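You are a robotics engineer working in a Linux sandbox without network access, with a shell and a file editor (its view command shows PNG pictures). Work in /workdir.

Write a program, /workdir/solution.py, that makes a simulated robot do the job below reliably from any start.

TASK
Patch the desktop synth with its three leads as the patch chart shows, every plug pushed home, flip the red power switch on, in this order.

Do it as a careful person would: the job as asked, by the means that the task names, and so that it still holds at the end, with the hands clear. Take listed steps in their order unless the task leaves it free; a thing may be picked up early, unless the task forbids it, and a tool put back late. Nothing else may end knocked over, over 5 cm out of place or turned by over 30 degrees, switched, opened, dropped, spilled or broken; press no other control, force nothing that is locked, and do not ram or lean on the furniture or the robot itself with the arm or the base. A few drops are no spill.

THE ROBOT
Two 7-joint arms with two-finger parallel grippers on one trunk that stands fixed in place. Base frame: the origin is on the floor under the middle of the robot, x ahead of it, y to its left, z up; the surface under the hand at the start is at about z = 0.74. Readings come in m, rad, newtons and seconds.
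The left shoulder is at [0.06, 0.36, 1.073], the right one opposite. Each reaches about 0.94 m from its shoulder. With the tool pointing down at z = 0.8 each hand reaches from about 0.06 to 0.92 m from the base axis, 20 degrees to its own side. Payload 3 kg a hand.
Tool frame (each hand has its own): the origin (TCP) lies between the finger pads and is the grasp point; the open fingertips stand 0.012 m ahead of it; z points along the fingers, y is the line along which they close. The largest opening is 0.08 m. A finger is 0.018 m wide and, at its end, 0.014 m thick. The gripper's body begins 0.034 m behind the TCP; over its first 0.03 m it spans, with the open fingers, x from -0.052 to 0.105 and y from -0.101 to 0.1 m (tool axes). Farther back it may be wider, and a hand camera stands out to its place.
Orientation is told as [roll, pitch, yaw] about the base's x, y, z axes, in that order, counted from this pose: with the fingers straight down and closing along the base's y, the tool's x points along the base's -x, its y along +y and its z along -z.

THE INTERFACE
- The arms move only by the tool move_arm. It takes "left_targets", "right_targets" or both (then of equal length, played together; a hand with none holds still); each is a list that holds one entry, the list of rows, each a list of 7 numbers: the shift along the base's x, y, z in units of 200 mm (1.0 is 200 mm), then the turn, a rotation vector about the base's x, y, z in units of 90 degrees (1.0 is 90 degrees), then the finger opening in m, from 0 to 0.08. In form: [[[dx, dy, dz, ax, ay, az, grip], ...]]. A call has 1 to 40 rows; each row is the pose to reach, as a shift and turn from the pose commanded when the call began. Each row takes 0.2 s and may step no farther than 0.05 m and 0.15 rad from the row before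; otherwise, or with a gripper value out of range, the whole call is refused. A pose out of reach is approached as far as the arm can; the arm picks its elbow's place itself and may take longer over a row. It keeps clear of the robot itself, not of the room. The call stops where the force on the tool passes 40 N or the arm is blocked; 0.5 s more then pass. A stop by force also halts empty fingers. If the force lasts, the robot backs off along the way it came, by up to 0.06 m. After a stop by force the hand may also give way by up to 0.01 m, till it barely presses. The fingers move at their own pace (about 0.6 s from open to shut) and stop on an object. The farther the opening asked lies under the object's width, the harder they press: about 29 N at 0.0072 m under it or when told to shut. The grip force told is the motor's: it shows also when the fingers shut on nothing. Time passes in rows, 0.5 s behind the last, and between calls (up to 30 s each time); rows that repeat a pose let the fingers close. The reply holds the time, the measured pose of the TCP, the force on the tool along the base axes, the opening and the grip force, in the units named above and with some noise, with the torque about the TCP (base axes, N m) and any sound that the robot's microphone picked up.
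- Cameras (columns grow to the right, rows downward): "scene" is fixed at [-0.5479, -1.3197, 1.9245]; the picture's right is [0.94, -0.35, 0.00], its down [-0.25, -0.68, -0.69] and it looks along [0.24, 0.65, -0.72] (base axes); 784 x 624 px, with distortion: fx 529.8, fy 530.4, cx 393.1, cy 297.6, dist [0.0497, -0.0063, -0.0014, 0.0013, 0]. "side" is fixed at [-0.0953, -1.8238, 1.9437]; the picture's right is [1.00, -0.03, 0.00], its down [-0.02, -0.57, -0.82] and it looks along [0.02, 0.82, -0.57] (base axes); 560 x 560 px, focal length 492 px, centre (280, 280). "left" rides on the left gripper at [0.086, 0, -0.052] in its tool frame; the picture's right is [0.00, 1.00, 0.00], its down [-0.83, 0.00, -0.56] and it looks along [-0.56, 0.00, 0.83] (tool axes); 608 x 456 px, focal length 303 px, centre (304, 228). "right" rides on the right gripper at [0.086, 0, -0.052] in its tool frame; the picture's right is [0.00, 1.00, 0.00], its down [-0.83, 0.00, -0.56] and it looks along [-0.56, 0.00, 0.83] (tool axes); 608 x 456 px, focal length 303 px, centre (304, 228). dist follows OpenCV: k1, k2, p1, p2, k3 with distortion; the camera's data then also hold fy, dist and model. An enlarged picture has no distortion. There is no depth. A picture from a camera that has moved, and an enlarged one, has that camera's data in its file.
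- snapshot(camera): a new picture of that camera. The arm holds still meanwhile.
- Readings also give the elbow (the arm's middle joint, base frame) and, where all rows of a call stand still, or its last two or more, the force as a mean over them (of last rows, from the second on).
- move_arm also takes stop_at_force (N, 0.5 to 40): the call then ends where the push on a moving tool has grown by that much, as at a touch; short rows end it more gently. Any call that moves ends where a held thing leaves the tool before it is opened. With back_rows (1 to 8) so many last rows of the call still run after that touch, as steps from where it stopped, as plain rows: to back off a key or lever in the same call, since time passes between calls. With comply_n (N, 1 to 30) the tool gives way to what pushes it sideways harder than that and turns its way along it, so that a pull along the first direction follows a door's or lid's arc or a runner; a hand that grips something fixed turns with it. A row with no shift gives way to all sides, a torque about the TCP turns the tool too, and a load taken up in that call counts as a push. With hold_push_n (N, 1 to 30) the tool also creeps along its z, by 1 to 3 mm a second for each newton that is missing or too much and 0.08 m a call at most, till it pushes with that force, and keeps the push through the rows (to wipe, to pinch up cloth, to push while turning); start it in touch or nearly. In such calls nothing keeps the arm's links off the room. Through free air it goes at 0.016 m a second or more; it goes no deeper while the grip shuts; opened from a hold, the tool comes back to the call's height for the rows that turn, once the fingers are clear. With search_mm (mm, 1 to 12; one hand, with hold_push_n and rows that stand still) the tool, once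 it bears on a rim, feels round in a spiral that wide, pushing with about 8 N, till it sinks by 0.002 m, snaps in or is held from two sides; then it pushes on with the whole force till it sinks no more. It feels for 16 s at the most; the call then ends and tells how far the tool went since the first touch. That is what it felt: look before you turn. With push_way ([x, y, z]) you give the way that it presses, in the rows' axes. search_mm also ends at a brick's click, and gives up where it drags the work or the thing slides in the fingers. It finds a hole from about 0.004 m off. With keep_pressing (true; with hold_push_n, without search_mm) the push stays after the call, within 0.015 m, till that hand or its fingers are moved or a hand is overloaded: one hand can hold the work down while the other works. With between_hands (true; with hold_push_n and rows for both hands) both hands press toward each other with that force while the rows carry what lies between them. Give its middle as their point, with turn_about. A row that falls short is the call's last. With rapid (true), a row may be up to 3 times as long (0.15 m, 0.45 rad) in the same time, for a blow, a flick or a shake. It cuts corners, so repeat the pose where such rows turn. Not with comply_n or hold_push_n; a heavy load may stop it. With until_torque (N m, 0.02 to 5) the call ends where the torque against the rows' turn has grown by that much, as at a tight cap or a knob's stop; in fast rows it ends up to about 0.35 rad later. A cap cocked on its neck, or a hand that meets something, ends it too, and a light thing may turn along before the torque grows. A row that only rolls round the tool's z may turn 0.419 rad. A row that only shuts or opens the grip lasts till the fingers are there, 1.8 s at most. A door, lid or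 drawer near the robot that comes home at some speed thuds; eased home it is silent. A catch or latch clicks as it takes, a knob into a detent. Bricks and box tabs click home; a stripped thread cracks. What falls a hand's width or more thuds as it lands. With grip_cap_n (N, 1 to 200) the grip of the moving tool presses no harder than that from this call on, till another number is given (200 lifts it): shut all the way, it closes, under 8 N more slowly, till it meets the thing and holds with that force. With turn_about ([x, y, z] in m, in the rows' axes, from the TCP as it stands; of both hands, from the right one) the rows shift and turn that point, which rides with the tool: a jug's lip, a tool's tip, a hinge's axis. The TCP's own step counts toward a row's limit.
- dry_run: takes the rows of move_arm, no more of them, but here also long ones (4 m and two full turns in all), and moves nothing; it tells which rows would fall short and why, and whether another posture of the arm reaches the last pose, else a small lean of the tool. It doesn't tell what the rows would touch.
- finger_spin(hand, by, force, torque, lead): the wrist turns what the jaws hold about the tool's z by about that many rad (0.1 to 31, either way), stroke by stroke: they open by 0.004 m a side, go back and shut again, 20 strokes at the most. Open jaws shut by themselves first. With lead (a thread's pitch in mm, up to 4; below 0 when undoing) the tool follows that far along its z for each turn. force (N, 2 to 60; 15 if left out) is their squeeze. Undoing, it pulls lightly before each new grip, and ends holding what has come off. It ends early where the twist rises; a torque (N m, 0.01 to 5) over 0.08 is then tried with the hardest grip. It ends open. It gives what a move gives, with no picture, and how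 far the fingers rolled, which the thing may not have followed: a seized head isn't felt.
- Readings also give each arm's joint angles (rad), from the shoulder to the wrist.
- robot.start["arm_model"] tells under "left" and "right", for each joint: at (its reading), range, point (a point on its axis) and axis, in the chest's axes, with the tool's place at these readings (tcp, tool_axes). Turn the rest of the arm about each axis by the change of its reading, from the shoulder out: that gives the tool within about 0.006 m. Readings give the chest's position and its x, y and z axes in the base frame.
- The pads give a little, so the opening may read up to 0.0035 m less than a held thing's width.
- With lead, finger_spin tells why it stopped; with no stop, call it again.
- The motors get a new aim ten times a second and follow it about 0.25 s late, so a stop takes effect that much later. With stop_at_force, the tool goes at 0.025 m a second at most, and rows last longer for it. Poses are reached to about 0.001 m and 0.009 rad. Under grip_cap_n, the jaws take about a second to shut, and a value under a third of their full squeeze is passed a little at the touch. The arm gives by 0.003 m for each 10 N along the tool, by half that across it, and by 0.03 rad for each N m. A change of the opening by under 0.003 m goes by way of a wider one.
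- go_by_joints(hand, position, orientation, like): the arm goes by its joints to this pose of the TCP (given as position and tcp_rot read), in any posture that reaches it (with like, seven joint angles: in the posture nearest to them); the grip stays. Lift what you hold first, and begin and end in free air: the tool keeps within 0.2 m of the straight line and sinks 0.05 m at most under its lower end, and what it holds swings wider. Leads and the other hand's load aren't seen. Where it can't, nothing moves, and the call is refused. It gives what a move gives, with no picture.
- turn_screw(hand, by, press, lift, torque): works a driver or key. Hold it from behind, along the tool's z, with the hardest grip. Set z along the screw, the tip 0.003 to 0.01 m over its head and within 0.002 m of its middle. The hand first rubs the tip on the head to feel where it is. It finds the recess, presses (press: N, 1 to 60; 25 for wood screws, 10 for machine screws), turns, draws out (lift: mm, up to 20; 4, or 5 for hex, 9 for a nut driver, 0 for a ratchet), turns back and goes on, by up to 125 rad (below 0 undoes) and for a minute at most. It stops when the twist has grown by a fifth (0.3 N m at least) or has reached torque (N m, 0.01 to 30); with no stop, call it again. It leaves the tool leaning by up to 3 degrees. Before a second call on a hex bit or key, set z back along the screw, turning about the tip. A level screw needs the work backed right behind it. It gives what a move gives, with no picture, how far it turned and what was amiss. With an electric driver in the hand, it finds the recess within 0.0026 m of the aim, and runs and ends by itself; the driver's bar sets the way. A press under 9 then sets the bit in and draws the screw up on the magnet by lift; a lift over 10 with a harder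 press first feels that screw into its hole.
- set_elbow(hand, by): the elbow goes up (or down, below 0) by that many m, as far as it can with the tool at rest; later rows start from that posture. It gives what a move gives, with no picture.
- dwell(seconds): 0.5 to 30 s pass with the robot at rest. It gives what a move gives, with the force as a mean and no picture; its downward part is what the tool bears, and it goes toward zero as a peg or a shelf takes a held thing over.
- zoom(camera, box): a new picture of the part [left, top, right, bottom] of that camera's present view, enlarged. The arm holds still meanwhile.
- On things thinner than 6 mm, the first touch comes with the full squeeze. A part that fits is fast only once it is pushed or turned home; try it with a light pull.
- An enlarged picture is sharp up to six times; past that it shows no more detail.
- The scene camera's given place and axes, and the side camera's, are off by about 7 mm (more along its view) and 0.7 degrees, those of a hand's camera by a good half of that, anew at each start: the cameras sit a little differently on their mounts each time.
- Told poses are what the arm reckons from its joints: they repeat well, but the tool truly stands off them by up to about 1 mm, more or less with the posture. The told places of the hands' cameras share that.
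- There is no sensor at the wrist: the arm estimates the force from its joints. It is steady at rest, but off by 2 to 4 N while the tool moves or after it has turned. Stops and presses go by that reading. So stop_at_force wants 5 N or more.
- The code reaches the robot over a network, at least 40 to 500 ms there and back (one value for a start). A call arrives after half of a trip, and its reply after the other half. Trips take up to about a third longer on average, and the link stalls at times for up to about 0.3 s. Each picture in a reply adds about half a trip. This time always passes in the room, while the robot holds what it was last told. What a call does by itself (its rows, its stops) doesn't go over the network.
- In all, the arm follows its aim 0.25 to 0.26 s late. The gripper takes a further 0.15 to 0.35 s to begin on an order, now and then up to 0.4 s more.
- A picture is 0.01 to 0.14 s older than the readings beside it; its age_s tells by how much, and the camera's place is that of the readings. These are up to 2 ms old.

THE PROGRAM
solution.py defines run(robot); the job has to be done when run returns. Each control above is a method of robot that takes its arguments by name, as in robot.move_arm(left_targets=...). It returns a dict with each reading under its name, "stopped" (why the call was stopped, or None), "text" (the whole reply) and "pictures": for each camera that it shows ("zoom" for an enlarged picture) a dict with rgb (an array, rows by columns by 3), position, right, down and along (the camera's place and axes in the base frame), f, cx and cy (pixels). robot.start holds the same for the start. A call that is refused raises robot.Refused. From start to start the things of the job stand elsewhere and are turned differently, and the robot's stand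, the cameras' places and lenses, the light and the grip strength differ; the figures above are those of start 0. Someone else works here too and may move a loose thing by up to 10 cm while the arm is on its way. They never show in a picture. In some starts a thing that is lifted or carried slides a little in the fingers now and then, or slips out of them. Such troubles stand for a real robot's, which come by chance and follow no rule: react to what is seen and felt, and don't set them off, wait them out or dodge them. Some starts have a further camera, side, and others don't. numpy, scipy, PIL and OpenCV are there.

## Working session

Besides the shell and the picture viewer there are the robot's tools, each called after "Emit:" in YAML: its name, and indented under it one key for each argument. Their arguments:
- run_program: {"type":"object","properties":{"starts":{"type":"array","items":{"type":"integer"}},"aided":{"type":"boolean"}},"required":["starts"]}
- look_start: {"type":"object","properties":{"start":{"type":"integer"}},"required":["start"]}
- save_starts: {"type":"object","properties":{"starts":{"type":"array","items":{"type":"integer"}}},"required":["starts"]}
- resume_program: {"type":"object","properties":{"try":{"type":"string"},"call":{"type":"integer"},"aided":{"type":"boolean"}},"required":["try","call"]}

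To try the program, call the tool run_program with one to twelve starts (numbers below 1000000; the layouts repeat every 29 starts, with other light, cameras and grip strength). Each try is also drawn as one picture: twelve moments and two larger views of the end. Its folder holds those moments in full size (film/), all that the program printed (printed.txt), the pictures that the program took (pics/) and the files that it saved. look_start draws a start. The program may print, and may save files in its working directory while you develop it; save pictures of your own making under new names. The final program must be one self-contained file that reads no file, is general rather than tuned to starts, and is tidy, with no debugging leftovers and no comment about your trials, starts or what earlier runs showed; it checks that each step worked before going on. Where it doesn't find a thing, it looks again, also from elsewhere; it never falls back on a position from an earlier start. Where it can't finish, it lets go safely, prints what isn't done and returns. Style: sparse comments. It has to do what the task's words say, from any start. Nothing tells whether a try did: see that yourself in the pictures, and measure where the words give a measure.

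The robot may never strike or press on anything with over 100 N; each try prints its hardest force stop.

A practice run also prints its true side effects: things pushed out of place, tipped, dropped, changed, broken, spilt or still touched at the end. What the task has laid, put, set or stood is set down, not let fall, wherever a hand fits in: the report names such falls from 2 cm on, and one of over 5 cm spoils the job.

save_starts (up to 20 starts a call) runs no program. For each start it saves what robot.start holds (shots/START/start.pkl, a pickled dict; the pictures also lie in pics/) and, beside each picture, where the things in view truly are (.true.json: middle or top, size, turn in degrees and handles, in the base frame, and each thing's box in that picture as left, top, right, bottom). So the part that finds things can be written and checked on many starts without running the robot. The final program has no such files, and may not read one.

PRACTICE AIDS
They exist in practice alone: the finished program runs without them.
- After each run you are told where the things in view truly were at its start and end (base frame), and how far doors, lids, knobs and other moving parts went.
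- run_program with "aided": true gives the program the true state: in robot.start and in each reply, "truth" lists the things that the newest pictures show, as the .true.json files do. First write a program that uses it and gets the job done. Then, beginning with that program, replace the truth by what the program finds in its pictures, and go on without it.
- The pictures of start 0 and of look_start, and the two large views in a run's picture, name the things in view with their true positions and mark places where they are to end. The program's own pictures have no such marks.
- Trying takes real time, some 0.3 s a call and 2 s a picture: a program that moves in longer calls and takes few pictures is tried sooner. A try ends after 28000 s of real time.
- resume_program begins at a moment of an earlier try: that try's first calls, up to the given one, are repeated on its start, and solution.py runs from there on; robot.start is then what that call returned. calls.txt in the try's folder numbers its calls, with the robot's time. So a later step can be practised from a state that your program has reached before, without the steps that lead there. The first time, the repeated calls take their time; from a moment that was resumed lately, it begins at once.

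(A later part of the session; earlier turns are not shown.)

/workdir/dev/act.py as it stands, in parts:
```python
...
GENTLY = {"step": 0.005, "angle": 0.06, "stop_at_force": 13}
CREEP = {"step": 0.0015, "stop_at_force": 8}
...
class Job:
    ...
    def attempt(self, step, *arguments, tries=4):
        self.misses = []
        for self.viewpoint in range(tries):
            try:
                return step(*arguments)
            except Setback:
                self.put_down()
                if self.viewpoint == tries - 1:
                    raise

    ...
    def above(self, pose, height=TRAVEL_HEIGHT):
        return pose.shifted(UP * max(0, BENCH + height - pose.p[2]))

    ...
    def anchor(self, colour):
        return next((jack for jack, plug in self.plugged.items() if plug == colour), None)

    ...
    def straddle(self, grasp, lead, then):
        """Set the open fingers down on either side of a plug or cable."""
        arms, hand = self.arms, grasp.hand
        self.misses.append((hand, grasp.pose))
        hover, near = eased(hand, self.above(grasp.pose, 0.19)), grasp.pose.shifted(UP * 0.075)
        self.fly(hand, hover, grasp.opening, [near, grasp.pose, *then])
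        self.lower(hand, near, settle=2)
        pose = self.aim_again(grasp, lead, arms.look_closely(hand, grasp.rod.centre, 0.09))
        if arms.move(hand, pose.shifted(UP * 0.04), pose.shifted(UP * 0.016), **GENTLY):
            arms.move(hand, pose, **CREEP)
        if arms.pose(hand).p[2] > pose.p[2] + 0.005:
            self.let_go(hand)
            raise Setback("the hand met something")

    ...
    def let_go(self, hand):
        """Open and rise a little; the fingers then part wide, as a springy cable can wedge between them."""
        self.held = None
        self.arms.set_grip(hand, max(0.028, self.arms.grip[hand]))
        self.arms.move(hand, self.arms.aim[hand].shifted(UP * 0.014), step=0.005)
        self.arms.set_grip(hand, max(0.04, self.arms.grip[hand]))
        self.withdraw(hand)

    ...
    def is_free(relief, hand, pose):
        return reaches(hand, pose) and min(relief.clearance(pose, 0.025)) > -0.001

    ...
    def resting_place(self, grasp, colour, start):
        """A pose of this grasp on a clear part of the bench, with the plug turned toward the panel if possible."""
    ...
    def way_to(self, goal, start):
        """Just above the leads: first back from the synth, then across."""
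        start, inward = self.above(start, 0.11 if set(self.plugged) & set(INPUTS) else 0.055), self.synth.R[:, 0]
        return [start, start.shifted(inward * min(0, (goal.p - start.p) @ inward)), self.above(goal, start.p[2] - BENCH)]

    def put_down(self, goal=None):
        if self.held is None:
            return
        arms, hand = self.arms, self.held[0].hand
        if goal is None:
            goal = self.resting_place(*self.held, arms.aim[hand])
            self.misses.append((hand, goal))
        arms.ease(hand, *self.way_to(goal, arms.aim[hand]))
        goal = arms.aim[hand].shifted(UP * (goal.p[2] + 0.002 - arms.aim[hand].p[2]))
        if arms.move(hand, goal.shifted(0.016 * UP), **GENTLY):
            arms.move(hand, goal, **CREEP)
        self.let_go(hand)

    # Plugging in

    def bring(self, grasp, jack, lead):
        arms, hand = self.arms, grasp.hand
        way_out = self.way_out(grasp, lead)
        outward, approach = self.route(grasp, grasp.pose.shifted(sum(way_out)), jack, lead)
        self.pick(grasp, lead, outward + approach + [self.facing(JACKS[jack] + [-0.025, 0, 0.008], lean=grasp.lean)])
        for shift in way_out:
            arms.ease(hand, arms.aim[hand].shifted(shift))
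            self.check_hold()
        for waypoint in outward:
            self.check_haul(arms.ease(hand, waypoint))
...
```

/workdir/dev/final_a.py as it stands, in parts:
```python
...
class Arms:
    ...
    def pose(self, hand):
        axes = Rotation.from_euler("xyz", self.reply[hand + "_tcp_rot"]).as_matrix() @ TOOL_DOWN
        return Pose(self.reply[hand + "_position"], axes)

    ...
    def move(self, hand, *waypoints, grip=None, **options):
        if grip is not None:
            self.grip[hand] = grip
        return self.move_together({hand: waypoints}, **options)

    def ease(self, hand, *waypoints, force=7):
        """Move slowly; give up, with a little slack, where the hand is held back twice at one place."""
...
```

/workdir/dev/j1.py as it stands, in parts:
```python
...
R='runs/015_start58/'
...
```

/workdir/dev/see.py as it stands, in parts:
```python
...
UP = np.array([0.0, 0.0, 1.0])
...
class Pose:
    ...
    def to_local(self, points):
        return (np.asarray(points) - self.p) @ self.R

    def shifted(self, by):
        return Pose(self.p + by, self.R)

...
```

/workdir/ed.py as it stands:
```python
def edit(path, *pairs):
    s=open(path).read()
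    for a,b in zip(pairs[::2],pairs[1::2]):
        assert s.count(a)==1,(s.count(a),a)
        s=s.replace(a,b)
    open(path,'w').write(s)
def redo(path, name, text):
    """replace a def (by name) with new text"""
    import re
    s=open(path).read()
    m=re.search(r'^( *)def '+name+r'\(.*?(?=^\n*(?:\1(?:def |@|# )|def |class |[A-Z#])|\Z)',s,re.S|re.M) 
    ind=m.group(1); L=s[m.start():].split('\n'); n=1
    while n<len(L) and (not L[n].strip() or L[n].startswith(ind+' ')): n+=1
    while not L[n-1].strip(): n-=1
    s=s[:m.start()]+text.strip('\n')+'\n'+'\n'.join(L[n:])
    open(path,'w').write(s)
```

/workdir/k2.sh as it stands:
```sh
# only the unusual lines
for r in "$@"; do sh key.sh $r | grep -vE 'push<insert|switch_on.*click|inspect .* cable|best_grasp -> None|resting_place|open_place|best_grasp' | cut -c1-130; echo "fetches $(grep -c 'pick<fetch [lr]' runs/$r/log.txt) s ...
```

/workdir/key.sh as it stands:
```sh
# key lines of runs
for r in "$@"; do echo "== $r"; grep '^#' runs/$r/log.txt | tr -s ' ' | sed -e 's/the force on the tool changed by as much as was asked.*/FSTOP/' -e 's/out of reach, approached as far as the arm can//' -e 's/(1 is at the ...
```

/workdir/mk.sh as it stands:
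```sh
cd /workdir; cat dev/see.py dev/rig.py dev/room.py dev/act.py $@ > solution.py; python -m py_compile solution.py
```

View /workdir/v/a.png

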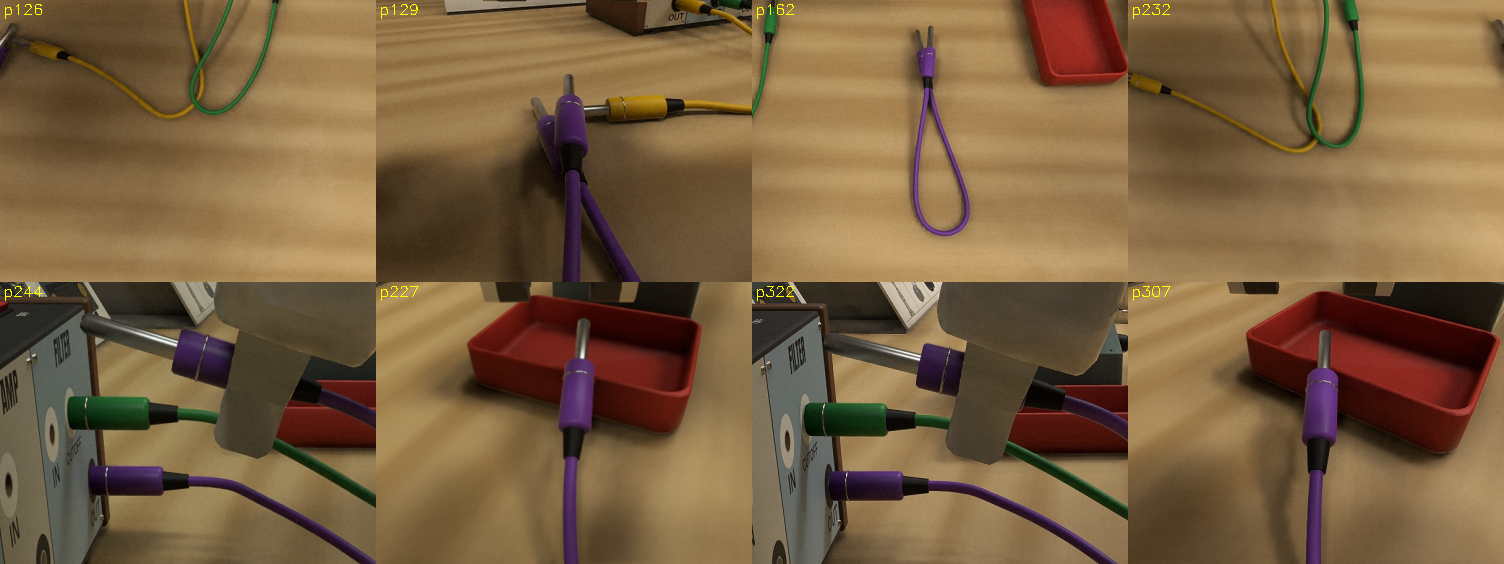

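```bash
cd /workdir && python - <<'E'
from ed import *
redo('dev/act.py','put_down','''
    def put_down(self, goal=None):
        if self.held is None:
            return
        arms, (grasp, colour) = self.arms, self.held
        hand, start = grasp.hand, arms.aim[grasp.hand]
        if goal is None:
            goal = self.resting_place(grasp, colour, start)
            self.misses.append((hand, goal))
        arms.ease(hand, *self.way_to(goal, start))
        goal = arms.aim[hand].shifted(UP * (goal.p[2] + 0.002 - arms.aim[hand].p[2]))
        beside = goal.shifted(np.copysign(0.05, goal.to_local(start.p)[1]) * goal.R[:, 1])
        if not self.touch_down(hand, goal) and not self.anchor(colour) and self.is_free(self.relief, hand, beside):
            # The plug has come down on the lead's other one.
            arms.ease(hand, self.above(goal, 0.035), self.above(beside, 0.035))
            self.touch_down(hand, beside)
        self.let_go(hand)

    def touch_down(self, hand, pose):
        """Creep the last bit down to the bench; tells whether the hand got there."""
        if self.arms.move(hand, pose.shifted(0.016 * UP), **GENTLY):
            self.arms.move(hand, pose, **CREEP)
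        return self.arms.pose(hand).p[2] < pose.p[2] + 0.005
''')
edit('dev/act.py','''        if arms.move(hand, pose.shifted(UP * 0.04), pose.shifted(UP * 0.016), **GENTLY):
            arms.move(hand, pose, **CREEP)
        if arms.pose(hand).p[2] > pose.p[2] + 0.005:
''','''        if not (arms.move(hand, pose.shifted(UP * 0.04), **GENTLY) and self.touch_down(hand, pose)):
''')
E
sh mk.sh dev/hook.py
```

```text
(no output)
```

Emit:
run_program:
  starts: [524,544,545,546,553,560,589,600,554,558]

```text
start 524: the program ran to its end; ended at 654 s after 305 calls; force stops 0; side effects: none; picture: runs/036_start524/film.png
truly, at the start (base frame, m): yellow synth lead middle [0.562, -0.313, 0.743]; yellow synth plug middle [0.668, -0.259, 0.747], turned -73.0 degrees; yellow synth plug middle [0.68, -0.299, 0.747], turned -73.0 degrees; green synth lead middle [0.524, -0.218, 0.743]; green synth plug middle [0.526, -0.099, 0.747], turned -11.0 degrees; green synth plug middle [0.567, -0.107, 0.747], turned -11.0 degrees; purple synth lead middle [0.64, 0.256, 0.743]; purple synth plug middle [0.744, 0.197, 0.747], turned -130.0 degrees; purple synth plug middle [0.717, 0.165, 0.747], turned -130.0 degrees; red power switch middle [0.779, -0.183, 0.856], turned to -14.0 degrees (shut -14.0, open 14.0); thumb nut middle [0.656, -0.537, 0.892], turned -90.0 degrees; valve guard middle [0.656, -0.605, 0.859], turned -90.0 degrees; valve middle [0.656, -0.579, 0.828], turned -90.0 degrees; thumb nut middle [0.656, -0.673, 0.892], turned -90.0 degrees
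truly, at the end (base frame, m): yellow synth lead middle [0.632, -0.061, 0.775]; yellow synth plug middle [0.729, -0.132, 0.814], turned -91.0 degrees; yellow synth plug middle [0.729, 0.02, 0.774], turned -90.0 degrees; green synth lead middle [0.618, -0.102, 0.774]; green synth plug middle [0.73, -0.04, 0.774], turned -90.0 degrees; green synth plug middle [0.728, -0.167, 0.814], turned -91.0 degrees; purple synth lead middle [0.63, -0.13, 0.773]; purple synth plug middle [0.729, -0.198, 0.774], turned -91.0 degrees; purple synth plug middle [0.728, -0.07, 0.814], turned -90.0 degrees; red power switch middle [0.78, -0.183, 0.856], turned to 14.0 degrees (shut -14.0, open 14.0); desktop synth cutoff knob middle [0.803, -0.127, 0.86], turned to 75.0 degrees (shut -140.0, open 140.0); desktop synth volume knob middle [0.804, -0.075, 0.86], turned to -60.0 degrees (shut -140.0, open 140.0); thumb nut middle [0.656, -0.537, 0.892], turned -90.0 degrees; desktop synth tune knob middle [0.804, 0.035, 0.86], turned to -20.0 degrees (shut -140.0, open 140.0); desktop synth speed knob middle [0.804, -0.02, 0.86], turned to 40.0 degrees (shut -140.0, open 140.0); desktop synth middle [0.798, -0.075, 0.797], turned -90.0 degrees
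truly, parts that move: red power switch turns from -14 (shut) to 14 (open) degrees: -14 at the start, -14 to 14 on the way, 14 at the end; desktop synth cutoff knob turns from -140 (shut) to 140 (open) degrees: 75 at the start, 75 to 75 on the way, 75 at the end; desktop synth volume knob turns from -140 (shut) to 140 (open) degrees: -60 at the start, -60 to -60 on the way, -60 at the end; desktop synth tune knob turns from -140 (shut) to 140 (open) degrees: -20 at the start, -20 to -20 on the way, -20 at the end; desktop synth speed knob turns from -140 (shut) to 140 (open) degrees: 40 at the start, 40 to 40 on the way, 40 at the end

start 544: the program ran to its end; ended at 681 s after 304 calls; force stops 0; side effects: none; picture: runs/036_start544/film.png
truly, at the start (base frame, m): yellow synth lead middle [0.695, -0.334, 0.743]; yellow synth plug middle [0.806, -0.292, 0.747], turned -80.0 degrees; yellow synth plug middle [0.814, -0.334, 0.747], turned -80.0 degrees; green synth lead middle [0.621, -0.168, 0.743]; green synth plug middle [0.599, -0.051, 0.747], turned 0.0 degrees; green synth plug middle [0.641, -0.051, 0.747], turned 1.0 degrees; purple synth lead middle [0.659, 0.255, 0.743]; purple synth plug middle [0.763, 0.197, 0.747], turned -129.0 degrees; purple synth plug middle [0.737, 0.164, 0.747], turned -129.0 degrees; red power switch middle [0.791, -0.16, 0.856], turned to -14.0 degrees (shut -14.0, open 14.0); thumb nut middle [0.706, -0.537, 0.892], turned -90.0 degrees; desktop synth tune knob middle [0.824, 0.057, 0.86], turned to -20.0 degrees (shut -140.0, open 140.0)
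truly, at the end (base frame, m): yellow synth lead middle [0.649, -0.032, 0.775]; yellow synth plug middle [0.743, -0.108, 0.814], turned -93.0 degrees; yellow synth plug middle [0.749, 0.044, 0.774], turned -92.0 degrees; green synth lead middle [0.634, -0.074, 0.775]; green synth plug middle [0.747, -0.015, 0.774], turned -92.0 degrees; green synth plug middle [0.742, -0.143, 0.814], turned -92.0 degrees; purple synth lead middle [0.644, -0.102, 0.773]; purple synth plug middle [0.741, -0.174, 0.774], turned -93.0 degrees; purple synth plug middle [0.746, -0.045, 0.814], turned -92.0 degrees; red power switch middle [0.792, -0.16, 0.856], turned to 13.9 degrees (shut -14.0, open 14.0); desktop synth cutoff knob middle [0.818, -0.105, 0.86], turned to 75.0 degrees (shut -140.0, open 140.0); desktop synth volume knob middle [0.82, -0.053, 0.86], turned to -60.0 degrees (shut -140.0, open 140.0); desktop synth tune knob middle [0.824, 0.057, 0.86], turned to -20.0 degrees (shut -140.0, open 140.0); thumb nut middle [0.706, -0.537, 0.892], turned -90.0 degrees; desktop synth speed knob middle [0.822, 0.002, 0.86], turned to 40.0 degrees (shut -140.0, open 140.0)
truly, parts that move: red power switch turns from -14 (shut) to 14 (open) degrees: -14 at the start, -14 to 14 on the way, 13.9 at the end; desktop synth tune knob turns from -140 (shut) to 140 (open) degrees: -20 at the start, -20 to -20 on the way, -20 at the end; desktop synth cutoff knob turns from -140 (shut) to 140 (open) degrees: 75 at the start, 75 to 75 on the way, 75 at the end; desktop synth volume knob turns from -140 (shut) to 140 (open) degrees: -60 at the start, -60 to -60 on the way, -60 at the end; desktop synth speed knob turns from -140 (shut) to 140 (open) degrees: 40 at the start, 40 to 40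 on the way, 40 at the end

start 545: the program ran to its end; ended at 795 s after 335 calls; force stops 0; side effects: none; picture: runs/036_start545/film.png
truly, at the start (base frame, m): yellow synth lead middle [0.601, -0.229, 0.743]; yellow synth plug middle [0.717, -0.202, 0.747], turned -88.0 degrees; yellow synth plug middle [0.719, -0.244, 0.747], turned -88.0 degrees; green synth lead middle [0.541, -0.129, 0.743]; green synth plug middle [0.49, -0.021, 0.747], turned 15.0 degrees; green synth plug middle [0.531, -0.01, 0.747], turned 15.0 degrees; purple synth lead middle [0.683, 0.214, 0.743]; purple synth plug middle [0.802, 0.22, 0.747], turned -97.0 degrees; purple synth plug middle [0.796, 0.178, 0.747], turned -97.0 degrees; red power switch middle [0.745, -0.116, 0.856], turned to -14.0 degrees (shut -14.0, open 14.0); thumb nut middle [0.606, -0.487, 0.892], turned -90.0 degrees; desktop synth tune knob middle [0.796, 0.098, 0.86], turned to -20.0 degrees (shut -140.0, open 140.0); desktop synth speed knob middle [0.789, 0.043, 0.86], turned to 40.0 degrees (shut -140.0, open 140.0); valve guard middle [0.606, -0.555, 0.859], turned -90.0 degrees; valve middle [0.606, -0.529, 0.828], turned -90.0 degrees; desktop synth volume knob middle [0.783, -0.011, 0.86], turned to -60.0 degrees (shut -140.0, open 140.0)
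truly, at the end (base frame, m): yellow synth lead middle [0.614, 0.023, 0.775]; yellow synth plug middle [0.701, -0.06, 0.814], turned -97.0 degrees; yellow synth plug middle [0.72, 0.092, 0.774], turned -96.0 degrees; green synth lead middle [0.595, -0.017, 0.775]; green synth plug middle [0.712, 0.032, 0.774], turned -97.0 degrees; green synth plug middle [0.698, -0.095, 0.814], turned -97.0 degrees; purple synth lead middle [0.603, -0.046, 0.773]; purple synth plug middle [0.693, -0.125, 0.774], turned -98.0 degrees; purple synth plug middle [0.709, 0.002, 0.814], turned -96.0 degrees; red power switch middle [0.747, -0.116, 0.856], turned to 14.0 degrees (shut -14.0, open 14.0); thumb nut middle [0.606, -0.487, 0.892], turned -90.0 degrees; desktop synth cutoff knob middle [0.777, -0.063, 0.86], turned to 75.0 degrees (shut -140.0, open 140.0); desktop synth tune knob middle [0.796, 0.098, 0.86], turned to -20.0 degrees (shut -140.0, open 140.0); scrap tray middle [0.62, -0.375, 0.754], turned -88.0 degrees; desktop synth speed knob middle [0.789, 0.043, 0.86], turned to 40.0 degrees (shut -140.0, open 140.0); valve guard middle [0.606, -0.555, 0.859], turned -90.0 degrees
truly, parts that move: red power switch turns from -14 (shut) to 14 (open) degrees: -14 at the start, -14 to 14 on the way, 14 at the end; desktop synth tune knob turns from -140 (shut) to 140 (open) degrees: -20 at the start, -20 to -20 on the way, -20 at the end; desktop synth speed knob turns from -140 (shut) to 140 (open) degrees: 40 at the start, 40 to 40 on the way, 40 at the end; desktop synth volume knob turns from -140 (shut) to 140 (open) degrees: -60 at the start, -60 to -60 on the way, -60 at the end; desktop synth cutoff knob turns from -140 (shut) to 140 (open) degrees: 75 at the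 start, 75 to 75 on the way, 75 at the end

start 546: the program ran to its end; ended at 860 s after 349 calls; force stops 0; side effects: none; picture: runs/036_start546/film.png
truly, at the start (base frame, m): yellow synth lead middle [0.703, -0.125, 0.743]; yellow synth plug middle [0.821, -0.132, 0.747], turned -104.0 degrees; yellow synth plug middle [0.811, -0.173, 0.747], turned -104.0 degrees; green synth lead middle [0.568, 0.008, 0.743]; green synth plug middle [0.495, 0.102, 0.747], turned 28.0 degrees; green synth plug middle [0.532, 0.122, 0.747], turned 28.0 degrees; purple synth lead middle [0.662, 0.298, 0.743]; purple synth plug middle [0.78, 0.316, 0.747], turned -91.0 degrees; purple synth plug middle [0.779, 0.274, 0.747], turned -91.0 degrees; red power switch middle [0.733, -0.029, 0.856], turned to -14.0 degrees (shut -14.0, open 14.0); thumb nut middle [0.606, -0.387, 0.892], turned -90.0 degrees; desktop synth tune knob middle [0.778, 0.186, 0.86], turned to -20.0 degrees (shut -140.0, open 140.0); desktop synth speed knob middle [0.773, 0.131, 0.86], turned to 40.0 degrees (shut -140.0, open 140.0); valve guard middle [0.606, -0.455, 0.859], turned -90.0 degrees; desktop synth volume knob middle [0.767, 0.076, 0.86], turned to -60.0 degrees (shut -140.0, open 140.0); valve middle [0.606, -0.429, 0.828], turned -90.0 degrees
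truly, at the end (base frame, m): yellow synth lead middle [0.598, 0.105, 0.775]; yellow synth plug middle [0.687, 0.026, 0.814], turned -96.0 degrees; yellow synth plug middle [0.702, 0.178, 0.774], turned -95.0 degrees; green synth lead middle [0.581, 0.066, 0.774]; green synth plug middle [0.697, 0.118, 0.774], turned -95.0 degrees; green synth plug middle [0.685, -0.009, 0.814], turned -96.0 degrees; purple synth lead middle [0.59, 0.038, 0.773]; purple synth plug middle [0.682, -0.04, 0.774], turned -96.0 degrees; purple synth plug middle [0.694, 0.088, 0.814], turned -95.0 degrees; red power switch middle [0.734, -0.029, 0.856], turned to 13.8 degrees (shut -14.0, open 14.0); thumb nut middle [0.606, -0.387, 0.892], turned -90.0 degrees; valve guard middle [0.606, -0.455, 0.859], turned -90.0 degrees; valve middle [0.606, -0.429, 0.828], turned -90.0 degrees; desktop synth tune knob middle [0.778, 0.186, 0.86], turned to -20.0 degrees (shut -140.0, open 140.0); desktop synth speed knob middle [0.773, 0.131, 0.86], turned to 40.0 degrees (shut -140.0, open 140.0); thumb nut middle [0.606, -0.523, 0.892], turned -90.0 degrees
truly, parts that move: red power switch turns from -14 (shut) to 14 (open) degrees: -14 at the start, -14 to 13.8 on the way, 13.8 at the end; desktop synth tune knob turns from -140 (shut) to 140 (open) degrees: -20 at the start, -20 to -20 on the way, -20 at the end; desktop synth speed knob turns from -140 (shut) to 140 (open) degrees: 40 at the start, 40 to 40 on the way, 40 at the end; desktop synth volume knob turns from -140 (shut) to 140 (open) degrees: -60 at the start, -60 to -60 on the way, -60 at the end; desktop synth cutoff knob turns from -140 (shut) to 140 (open) degrees: 75 at the start, 75 to 75 on the way, 75 at the end; preamp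 gain knob turns from -140 (shut) to 140 (open) degrees: -140 at the start, -140 to -140 on the way, -140 at the end

start 553: the program ran to its end; ended at 940 s after 432 calls; force stops 0; side effects: none; picture: runs/036_start553/film.png
truly, at the start (base frame, m): yellow synth lead middle [0.562, -0.313, 0.743]; yellow synth plug middle [0.668, -0.259, 0.747], turned -73.0 degrees; yellow synth plug middle [0.68, -0.299, 0.747], turned -73.0 degrees; green synth lead middle [0.524, -0.218, 0.743]; green synth plug middle [0.526, -0.099, 0.747], turned -11.0 degrees; green synth plug middle [0.567, -0.107, 0.747], turned -11.0 degrees; purple synth lead middle [0.64, 0.256, 0.743]; purple synth plug middle [0.744, 0.197, 0.747], turned -130.0 degrees; purple synth plug middle [0.717, 0.165, 0.747], turned -130.0 degrees; red power switch middle [0.779, -0.183, 0.856], turned to -14.0 degrees (shut -14.0, open 14.0); thumb nut middle [0.656, -0.537, 0.892], turned -90.0 degrees; desktop synth cutoff knob middle [0.803, -0.127, 0.86], turned to 75.0 degrees (shut -140.0, open 140.0); desktop synth volume knob middle [0.804, -0.075, 0.86], turned to -60.0 degrees (shut -140.0, open 140.0); scrap tray middle [0.67, -0.425, 0.754], turned -88.0 degrees; valve guard middle [0.656, -0.605, 0.859], turned -90.0 degrees; valve middle [0.656, -0.579, 0.828], turned -90.0 degrees
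truly, at the end (base frame, m): yellow synth lead middle [0.633, -0.061, 0.775]; yellow synth plug middle [0.729, -0.132, 0.814], turned -91.0 degrees; yellow synth plug middle [0.73, 0.02, 0.774], turned -89.0 degrees; green synth lead middle [0.619, -0.102, 0.774]; green synth plug middle [0.73, -0.04, 0.774], turned -90.0 degrees; green synth plug middle [0.729, -0.167, 0.814], turned -91.0 degrees; purple synth lead middle [0.63, -0.13, 0.773]; purple synth plug middle [0.729, -0.198, 0.774], turned -91.0 degrees; purple synth plug middle [0.73, -0.07, 0.814], turned -90.0 degrees; red power switch middle [0.78, -0.183, 0.856], turned to 13.8 degrees (shut -14.0, open 14.0); desktop synth cutoff knob middle [0.803, -0.127, 0.86], turned to 75.0 degrees (shut -140.0, open 140.0); desktop synth volume knob middle [0.804, -0.075, 0.86], turned to -60.0 degrees (shut -140.0, open 140.0); thumb nut middle [0.656, -0.537, 0.892], turned -90.0 degrees; desktop synth tune knob middle [0.804, 0.035, 0.86], turned to -20.0 degrees (shut -140.0, open 140.0); desktop synth speed knob middle [0.804, -0.02, 0.86], turned to 40.0 degrees (shut -140.0, open 140.0); desktop synth middle [0.798, -0.075, 0.797], turned -90.0 degrees
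truly, parts that move: red power switch turns from -14 (shut) to 14 (open) degrees: -14 at the start, -14 to 13.8 on the way, 13.8 at the end; desktop synth cutoff knob turns from -140 (shut) to 140 (open) degrees: 75 at the start, 75 to 75 on the way, 75 at the end; desktop synth volume knob turns from -140 (shut) to 140 (open) degrees: -60 at the start, -60 to -60 on the way, -60 at the end; desktop synth tune knob turns from -140 (shut) to 140 (open) degrees: -20 at the start, -20 to -20 on the way, -20 at the end; desktop synth speed knob turns from -140 (shut) to 140 (open) degrees: 40 at the start, 40 to 40 on the way, 40 at the end

start 560: the program ran to its end; ended at 794 s after 358 calls; force stops 0; side effects: none; picture: runs/036_start560/film.png
truly, at the start (base frame, m): yellow synth lead middle [0.654, -0.315, 0.743]; yellow synth plug middle [0.742, -0.272, 0.747], turned -49.0 degrees; yellow synth plug middle [0.77, -0.303, 0.747], turned -49.0 degrees; green synth lead middle [0.66, -0.159, 0.743]; green synth plug middle [0.588, -0.064, 0.747], turned 27.0 degrees; green synth plug middle [0.625, -0.045, 0.747], turned 27.0 degrees; purple synth lead middle [0.617, 0.219, 0.743]; purple synth plug middle [0.73, 0.255, 0.747], turned -83.0 degrees; purple synth plug middle [0.735, 0.213, 0.747], turned -83.0 degrees; red power switch middle [0.724, -0.122, 0.857], turned to -14.0 degrees (shut -14.0, open 14.0); thumb nut middle [0.606, -0.487, 0.892], turned -90.0 degrees; valve guard middle [0.606, -0.555, 0.859], turned -90.0 degrees; valve middle [0.606, -0.529, 0.828], turned -90.0 degrees; thumb nut middle [0.606, -0.623, 0.892], turned -90.0 degrees; scrap tray middle [0.62, -0.375, 0.754], turned -88.0 degrees; milky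 valve middle [0.606, -0.581, 0.828], turned -90.0 degrees
truly, at the end (base frame, m): yellow synth lead middle [0.603, 0.024, 0.791]; yellow synth plug middle [0.684, -0.065, 0.814], turned -100.0 degrees; yellow synth plug middle [0.709, 0.086, 0.774], turned -99.0 degrees; green synth lead middle [0.578, -0.021, 0.777]; green synth plug middle [0.698, 0.027, 0.774], turned -99.0 degrees; green synth plug middle [0.678, -0.1, 0.814], turned -99.0 degrees; purple synth lead middle [0.59, -0.041, 0.772]; purple synth plug middle [0.673, -0.13, 0.774], turned -100.0 degrees; purple synth plug middle [0.694, -0.003, 0.814], turned -99.0 degrees; red power switch middle [0.726, -0.123, 0.856], turned to 14.0 degrees (shut -14.0, open 14.0); thumb nut middle [0.606, -0.487, 0.892], turned -90.0 degrees; desktop synth cutoff knob middle [0.758, -0.071, 0.86], turned to 75.0 degrees (shut -140.0, open 140.0); desktop synth tune knob middle [0.784, 0.089, 0.86], turned to -20.0 degrees (shut -140.0, open 140.0); scrap tray middle [0.62, -0.375, 0.754], turned -88.0 degrees; desktop synth speed knob middle [0.775, 0.034, 0.86], turned to 40.0 degrees (shut -140.0, open 140.0); desktop synth volume knob middle [0.766, -0.02, 0.86], turned to -60.0 degrees (shut -140.0, open 140.0)
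truly, parts that move: red power switch turns from -14 (shut) to 14 (open) degrees: -14 at the start, -14 to 14 on the way, 14 at the end; desktop synth cutoff knob turns from -140 (shut) to 140 (open) degrees: 75 at the start, 75 to 75 on the way, 75 at the end; desktop synth tune knob turns from -140 (shut) to 140 (open) degrees: -20 at the start, -20 to -20 on the way, -20 at the end; desktop synth speed knob turns from -140 (shut) to 140 (open) degrees: 40 at the start, 40 to 40 on the way, 40 at the end; desktop synth volume knob turns from -140 (shut) to 140 (open) degrees: -60 at the start, -60 to -60 on the way, -60 at the end; preamp gain knob turns from -140 (shut) to 140 (open) degrees: -140 at the start, -140 to -140 on the way, -140 at the end

start 589: the program ran to its end; ended at 785 s after 315 calls; force stops 0; side effects: none; picture: runs/036_start589/film.png
truly, at the start (base frame, m): yellow synth lead middle [0.654, -0.315, 0.743]; yellow synth plug middle [0.742, -0.272, 0.747], turned -49.0 degrees; yellow synth plug middle [0.77, -0.303, 0.747], turned -49.0 degrees; green synth lead middle [0.66, -0.159, 0.743]; green synth plug middle [0.588, -0.064, 0.747], turned 27.0 degrees; green synth plug middle [0.625, -0.045, 0.747], turned 27.0 degrees; purple synth lead middle [0.617, 0.219, 0.743]; purple synth plug middle [0.73, 0.255, 0.747], turned -83.0 degrees; purple synth plug middle [0.735, 0.213, 0.747], turned -83.0 degrees; red power switch middle [0.724, -0.122, 0.857], turned to -14.0 degrees (shut -14.0, open 14.0); thumb nut middle [0.606, -0.487, 0.892], turned -90.0 degrees; desktop synth tune knob middle [0.784, 0.089, 0.86], turned to -20.0 degrees (shut -140.0, open 140.0); desktop synth speed knob middle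 [0.775, 0.035, 0.86], turned to 40.0 degrees (shut -140.0, open 140.0); desktop synth volume knob middle [0.766, -0.02, 0.86], turned to -60.0 degrees (shut -140.0, open 140.0); valve guard middle [0.606, -0.555, 0.859], turned -90.0 degrees; desktop synth cutoff knob middle [0.758, -0.071, 0.86], turned to 75.0 degrees (shut -140.0, open 140.0)
truly, at the end (base frame, m): yellow synth lead middle [0.603, 0.023, 0.79]; yellow synth plug middle [0.686, -0.066, 0.814], turned -99.0 degrees; yellow synth plug middle [0.71, 0.085, 0.774], turned -98.0 degrees; green synth lead middle [0.58, -0.024, 0.776]; green synth plug middle [0.7, 0.026, 0.774], turned -99.0 degrees; green synth plug middle [0.68, -0.1, 0.814], turned -99.0 degrees; purple synth lead middle [0.59, -0.046, 0.773]; purple synth plug middle [0.676, -0.131, 0.774], turned -100.0 degrees; purple synth plug middle [0.696, -0.004, 0.814], turned -98.0 degrees; red power switch middle [0.728, -0.123, 0.856], turned to 14.0 degrees (shut -14.0, open 14.0); thumb nut middle [0.606, -0.487, 0.892], turned -90.0 degrees; desktop synth cutoff knob middle [0.76, -0.072, 0.86], turned to 75.0 degrees (shut -140.0, open 140.0); desktop synth tune knob middle [0.785, 0.088, 0.86], turned to -20.0 degrees (shut -140.0, open 140.0); scrap tray middle [0.621, -0.38, 0.754], turned -92.0 degrees; desktop synth speed knob middle [0.777, 0.034, 0.86], turned to 40.0 degrees (shut -140.0, open 140.0); desktop synth volume knob middle [0.768, -0.02, 0.86], turned to -60.0 degrees (shut -140.0, open 140.0)
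truly, parts that move: red power switch turns from -14 (shut) to 14 (open) degrees: -14 at the start, -14 to 14 on the way, 14 at the end; desktop synth tune knob turns from -140 (shut) to 140 (open) degrees: -20 at the start, -20 to -20 on the way, -20 at the end; desktop synth speed knob turns from -140 (shut) to 140 (open) degrees: 40 at the start, 40 to 40 on the way, 40 at the end; desktop synth volume knob turns from -140 (shut) to 140 (open) degrees: -60 at the start, -60 to -60 on the way, -60 at the end; desktop synth cutoff knob turns from -140 (shut) to 140 (open) degrees: 75 at the start, 75 to 75 on the way, 75 at the end

start 600: the program ran to its end; ended at 820 s after 357 calls; force stops 0; side effects: none; picture: runs/036_start600/film.png
truly, at the start (base frame, m): yellow synth lead middle [0.747, -0.309, 0.743]; yellow synth plug middle [0.865, -0.297, 0.747], turned -95.0 degrees; yellow synth plug middle [0.862, -0.339, 0.747], turned -95.0 degrees; green synth lead middle [0.661, -0.157, 0.743]; green synth plug middle [0.576, -0.074, 0.747], turned 35.0 degrees; green synth plug middle [0.611, -0.05, 0.747], turned 35.0 degrees; purple synth lead middle [0.564, 0.169, 0.743]; purple synth plug middle [0.683, 0.175, 0.747], turned -97.0 degrees; purple synth plug middle [0.677, 0.133, 0.747], turned -97.0 degrees; red power switch middle [0.728, -0.186, 0.857], turned to -14.0 degrees (shut -14.0, open 14.0); thumb nut middle [0.656, -0.537, 0.892], turned -90.0 degrees; desktop synth tune knob middle [0.763, 0.031, 0.86], turned to -20.0 degrees (shut -140.0, open 140.0); desktop synth cutoff knob middle [0.755, -0.131, 0.861], turned to 75.0 degrees (shut -140.0, open 140.0); desktop synth speed knob middle [0.76, -0.024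, 0.86], turned to 40.0 degrees (shut -140.0, open 140.0); valve guard middle [0.656, -0.605, 0.859], turned -90.0 degrees; desktop synth volume knob middle [0.758, -0.079, 0.86], turned to -60.0 degrees (shut -140.0, open 140.0)
truly, at the end (base frame, m): yellow synth lead middle [0.582, -0.054, 0.777]; yellow synth plug middle [0.681, -0.133, 0.814], turned -93.0 degrees; yellow synth plug middle [0.687, 0.019, 0.774], turned -92.0 degrees; green synth lead middle [0.576, -0.121, 0.769]; green synth plug middle [0.685, -0.04, 0.774], turned -93.0 degrees; green synth plug middle [0.679, -0.169, 0.814], turned -92.0 degrees; purple synth lead middle [0.581, -0.127, 0.775]; purple synth plug middle [0.677, -0.199, 0.774], turned -93.0 degrees; purple synth plug middle [0.683, -0.071, 0.814], turned -92.0 degrees; red power switch middle [0.729, -0.186, 0.856], turned to 14.0 degrees (shut -14.0, open 14.0); desktop synth cutoff knob middle [0.755, -0.131, 0.86], turned to 75.0 degrees (shut -140.0, open 140.0); desktop synth volume knob middle [0.757, -0.079, 0.86], turned to -60.0 degrees (shut -140.0, open 140.0); thumb nut middle [0.656, -0.537, 0.892], turned -90.0 degrees; desktop synth tune knob middle [0.763, 0.031, 0.86], turned to -20.0 degrees (shut -140.0, open 140.0); desktop synth speed knob middle [0.76, -0.024, 0.86], turned to 40.0 degrees (shut -140.0, open 140.0); desktop synth middle [0.751, -0.079, 0.797], turned -93.0 degrees
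truly, parts that move: red power switch turns from -14 (shut) to 14 (open) degrees: -14 at the start, -14 to 14 on the way, 14 at the end; desktop synth tune knob turns from -140 (shut) to 140 (open) degrees: -20 at the start, -20 to -20 on the way, -20 at the end; desktop synth cutoff knob turns from -140 (shut) to 140 (open) degrees: 75 at the start, 75 to 75 on the way, 75 at the end; desktop synth speed knob turns from -140 (shut) to 140 (open) degrees: 40 at the start, 40 to 40 on the way, 40 at the end; desktop synth volume knob turns from -140 (shut) to 140 (open) degrees: -60 at the start, -60 to -60 on the way, -60 at the end

start 554: the program ran to its end; ended at 1173 s after 539 calls; force stops 0; side effects: none; picture: runs/036_start554/film.png
truly, at the start (base frame, m): yellow synth lead middle [0.614, -0.26, 0.743]; yellow synth plug middle [0.712, -0.202, 0.747], turned -60.0 degrees; yellow synth plug middle [0.733, -0.238, 0.747], turned -60.0 degrees; green synth lead middle [0.608, -0.085, 0.743]; green synth plug middle [0.533, 0.007, 0.747], turned 29.0 degrees; green synth plug middle [0.569, 0.027, 0.747], turned 29.0 degrees; purple synth lead middle [0.791, 0.228, 0.743]; purple synth plug middle [0.883, 0.304, 0.747], turned -60.0 degrees; purple synth plug middle [0.904, 0.268, 0.747], turned -60.0 degrees; red power switch middle [0.762, -0.07, 0.856], turned to -14.0 degrees (shut -14.0, open 14.0); thumb nut middle [0.656, -0.437, 0.892], turned -90.0 degrees; valve guard middle [0.656, -0.505, 0.859], turned -90.0 degrees; desktop synth tune knob middle [0.802, 0.145, 0.861], turned to -20.0 degrees (shut -140.0, open 140.0); desktop synth cutoff knob middle [0.791, -0.016, 0.86], turned to 75.0 degrees (shut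 -140.0, open 140.0); valve middle [0.656, -0.479, 0.828], turned -90.0 degrees; scrap tray middle [0.67, -0.325, 0.754], turned -88.0 degrees
truly, at the end (base frame, m): yellow synth lead middle [0.639, 0.048, 0.785]; yellow synth plug middle [0.739, -0.023, 0.814], turned -89.0 degrees; yellow synth plug middle [0.735, 0.13, 0.774], turned -88.0 degrees; green synth lead middle [0.628, 0.002, 0.772]; green synth plug middle [0.737, 0.07, 0.774], turned -88.0 degrees; green synth plug middle [0.74, -0.058, 0.814], turned -89.0 degrees; purple synth lead middle [0.633, -0.006, 0.784]; purple synth plug middle [0.737, 0.04, 0.814], turned -88.0 degrees; purple synth plug middle [0.739, -0.089, 0.774], turned -89.0 degrees; red power switch middle [0.79, -0.072, 0.856], turned to 14.0 degrees (shut -14.0, open 14.0); thumb nut middle [0.656, -0.437, 0.892], turned -90.0 degrees; desktop synth tune knob middle [0.809, 0.147, 0.86], turned to -20.0 degrees (shut -140.0, open 140.0); valve guard middle [0.656, -0.505, 0.859], turned -90.0 degrees; desktop synth speed knob middle [0.81, 0.092, 0.86], turned to 40.0 degrees (shut -140.0, open 140.0); valve middle [0.656, -0.479, 0.828], turned -90.0 degrees; scrap tray middle [0.67, -0.325, 0.754], turned -88.0 degrees
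truly, parts that move: red power switch turns from -14 (shut) to 14 (open) degrees: -14 at the start, -14 to 14 on the way, 14 at the end; desktop synth tune knob turns from -140 (shut) to 140 (open) degrees: -20 at the start, -20 to -20 on the way, -20 at the end; desktop synth cutoff knob turns from -140 (shut) to 140 (open) degrees: 75 at the start, 75 to 75 on the way, 75 at the end; desktop synth speed knob turns from -140 (shut) to 140 (open) degrees: 40 at the start, 40 to 40 on the way, 40 at the end; desktop synth volume knob turns from -140 (shut) to 140 (open) degrees: -60 at the start, -60 to -60 on the way, -60 at the end

start 558: the program ran to its end; ended at 1046 s after 448 calls; force stops 0; side effects: none; picture: runs/036_start558/film.png
truly, at the start (base frame, m): yellow synth lead middle [0.712, -0.129, 0.743]; yellow synth plug middle [0.831, -0.143, 0.747], turned -107.0 degrees; yellow synth plug middle [0.818, -0.183, 0.747], turned -107.0 degrees; green synth lead middle [0.645, 0.025, 0.743]; green synth plug middle [0.574, 0.12, 0.747], turned 26.0 degrees; green synth plug middle [0.612, 0.139, 0.747], turned 26.0 degrees; purple synth lead middle [0.543, 0.357, 0.743]; purple synth plug middle [0.656, 0.319, 0.747], turned -119.0 degrees; purple synth plug middle [0.636, 0.282, 0.747], turned -119.0 degrees; red power switch middle [0.798, -0.044, 0.856], turned to -14.0 degrees (shut -14.0, open 14.0); desktop synth tune knob middle [0.788, 0.175, 0.86], turned to -20.0 degrees (shut -140.0, open 140.0); desktop synth speed knob middle [0.797, 0.12, 0.86], turned to 40.0 degrees (shut -140.0, open 140.0); thumb nut middle [0.656, -0.387, 0.892], turned -90.0 degrees; desktop synth volume knob middle [0.805, 0.066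, 0.86], turned to -60.0 degrees (shut -140.0, open 140.0); desktop synth cutoff knob middle [0.814, 0.015, 0.86], turned to 75.0 degrees (shut -140.0, open 140.0); valve guard middle [0.656, -0.455, 0.859], turned -90.0 degrees
truly, at the end (base frame, m): yellow synth lead middle [0.64, 0.042, 0.786]; yellow synth plug middle [0.717, 0.143, 0.774], turned 102.0 degrees; yellow synth plug middle [0.748, -0.006, 0.814], turned 101.0 degrees; green synth lead middle [0.633, 0.0, 0.773]; green synth plug middle [0.729, 0.085, 0.774], turned -78.0 degrees; green synth plug middle [0.755, -0.04, 0.814], turned -79.0 degrees; purple synth lead middle [0.65, -0.025, 0.774]; purple synth plug middle [0.761, -0.071, 0.774], turned -79.0 degrees; purple synth plug middle [0.736, 0.055, 0.814], turned -78.0 degrees; red power switch middle [0.808, -0.045, 0.856], turned to 14.0 degrees (shut -14.0, open 14.0); thumb nut middle [0.656, -0.387, 0.892], turned -90.0 degrees; valve guard middle [0.656, -0.455, 0.859], turned -90.0 degrees; desktop synth tune knob middle [0.787, 0.173, 0.86], turned to -20.0 degrees (shut -140.0, open 140.0); valve middle [0.656, -0.429, 0.828], turned -90.0 degrees; desktop synth speed knob middle [0.798, 0.119, 0.86], turned to 40.0 degrees (shut -140.0, open 140.0); thumb nut middle [0.656, -0.523, 0.892], turned -90.0 degrees
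truly, parts that move: red power switch turns from -14 (shut) to 14 (open) degrees: -14 at the start, -14 to 14 on the way, 14 at the end; desktop synth tune knob turns from -140 (shut) to 140 (open) degrees: -20 at the start, -20 to -20 on the way, -20 at the end; desktop synth speed knob turns from -140 (shut) to 140 (open) degrees: 40 at the start, 40 to 40 on the way, 40 at the end; desktop synth volume knob turns from -140 (shut) to 140 (open) degrees: -60 at the start, -60 to -60 on the way, -60 at the end; desktop synth cutoff knob turns from -140 (shut) to 140 (open) degrees: 75 at the start, 75 to 75 on the way, 75 at the end
```

```bash
cd /workdir && cat mk.sh && wc -l dev/*.py && sh k2.sh 036_start554 | head -80
```

```text
cd /workdir; cat dev/see.py dev/rig.py dev/room.py dev/act.py $@ > solution.py; python -m py_compile solution.py
   891 dev/act.py
   603 dev/act_008.py
   661 dev/act_009.py
   741 dev/act_012.py
   770 dev/act_013.py
   773 dev/act_015.py
   793 dev/act_018.py
   837 dev/act_022.py
   855 dev/act_027.py
   866 dev/act_032.py
   865 dev/act_033.py
   883 dev/act_035.py
    52 dev/base0.py
    22 dev/e1.py
    28 dev/e2.py
    16 dev/e3.py
    24 dev/e4.py
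    61 dev/e5.py
    18 dev/e6.py
    28 dev/f1.py
     6 dev/f2.py
    13 dev/fault.py
  1773 dev/final_a.py
    17 dev/h1.py
    67 dev/hook.py
    26 dev/j1.py
    26 dev/j2.py
    27 dev/j3.py
    24 dev/j4.py
    16 dev/j5.py
     8 dev/j6.py
    13 dev/j7.py
    16 dev/j8.py
    31 dev/k1.py
    32 dev/k2.py
    21 dev/k3.py
    26 dev/k4.py
    20 dev/lib.py
    28 dev/m1.py
    48 dev/m2.py
    23 dev/m3.py
     2 dev/r.py
    18 dev/resume.py
   254 dev/rig.py
    99 dev/room.py
   577 dev/see.py
   459 dev/see_v1.py
    18 dev/stop.py
    25 dev/t1.py
    34 dev/t2.py
    23 dev/t3.py
    13 dev/t4.py
    15 dev/t5.py
    12 dev/t6.py
    18 dev/t7.py
    10 dev/t8.py
    16 dev/t9.py
    25 dev/x1.py
 13666 total
== 036_start554
124 t280 pinch -> left
162 touch_down<straddle !! ["stopped in row 6 (left hand): FSTOP
166 SETBACK the hand met something straddle<pick
176 touch_down<straddle !! ["stopped in row 9 (left hand): FSTOP
180 SETBACK the hand met something straddle<pick
191 touch_down<straddle !! ["stopped in row 6 (left hand): FSTOP
195 SETBACK the hand met something straddle<pick
205 touch_down<straddle !! ["stopped in row 6 (left hand): FSTOP
209 SETBACK the hand met something straddle<pick
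219 touch_down<straddle !! ["stopped in row 10 (left hand): FSTOP
223 SETBACK the hand met something straddle<pick
233 touch_down<straddle !! ["stopped in row 11 (left hand): FSTOP
255 t606 enter left FILTER OUT -> False
263 SETBACK the purple plug doesn't go into FILTER OUT insert<patch
326 out  -0.0001 -0.0003 0.0124 -0.0014 -0.0014 0.0123
333 push<press_home !! ["stopped in row 5 (right hand): FSTOP
337 push<press_home !! ["stopped in row 6 (right hand): FSTOP
338 push<press_home !! ["stopped in row 4 (right hand): FSTOP
339 push<press_home !! ["stopped in row 4 (right hand): FSTOP
354 out  -0.0006 -0.0006 0.0094 -0.0019 -0.0018 0.0092
361 push<press_home !! ["stopped in row 3 (right hand): FSTOP
373 t830 stray_lead green -> purple ['P[-47, -103, 7]-37/0'] cable19
524 out  -0.0008 -0.0008 0.0006 0.0035 0.0052 -0.0001 -0.0018 -0.0019 0.0006 0.0001 -0.0003 0.0001
fetches 4 snaps 6
```

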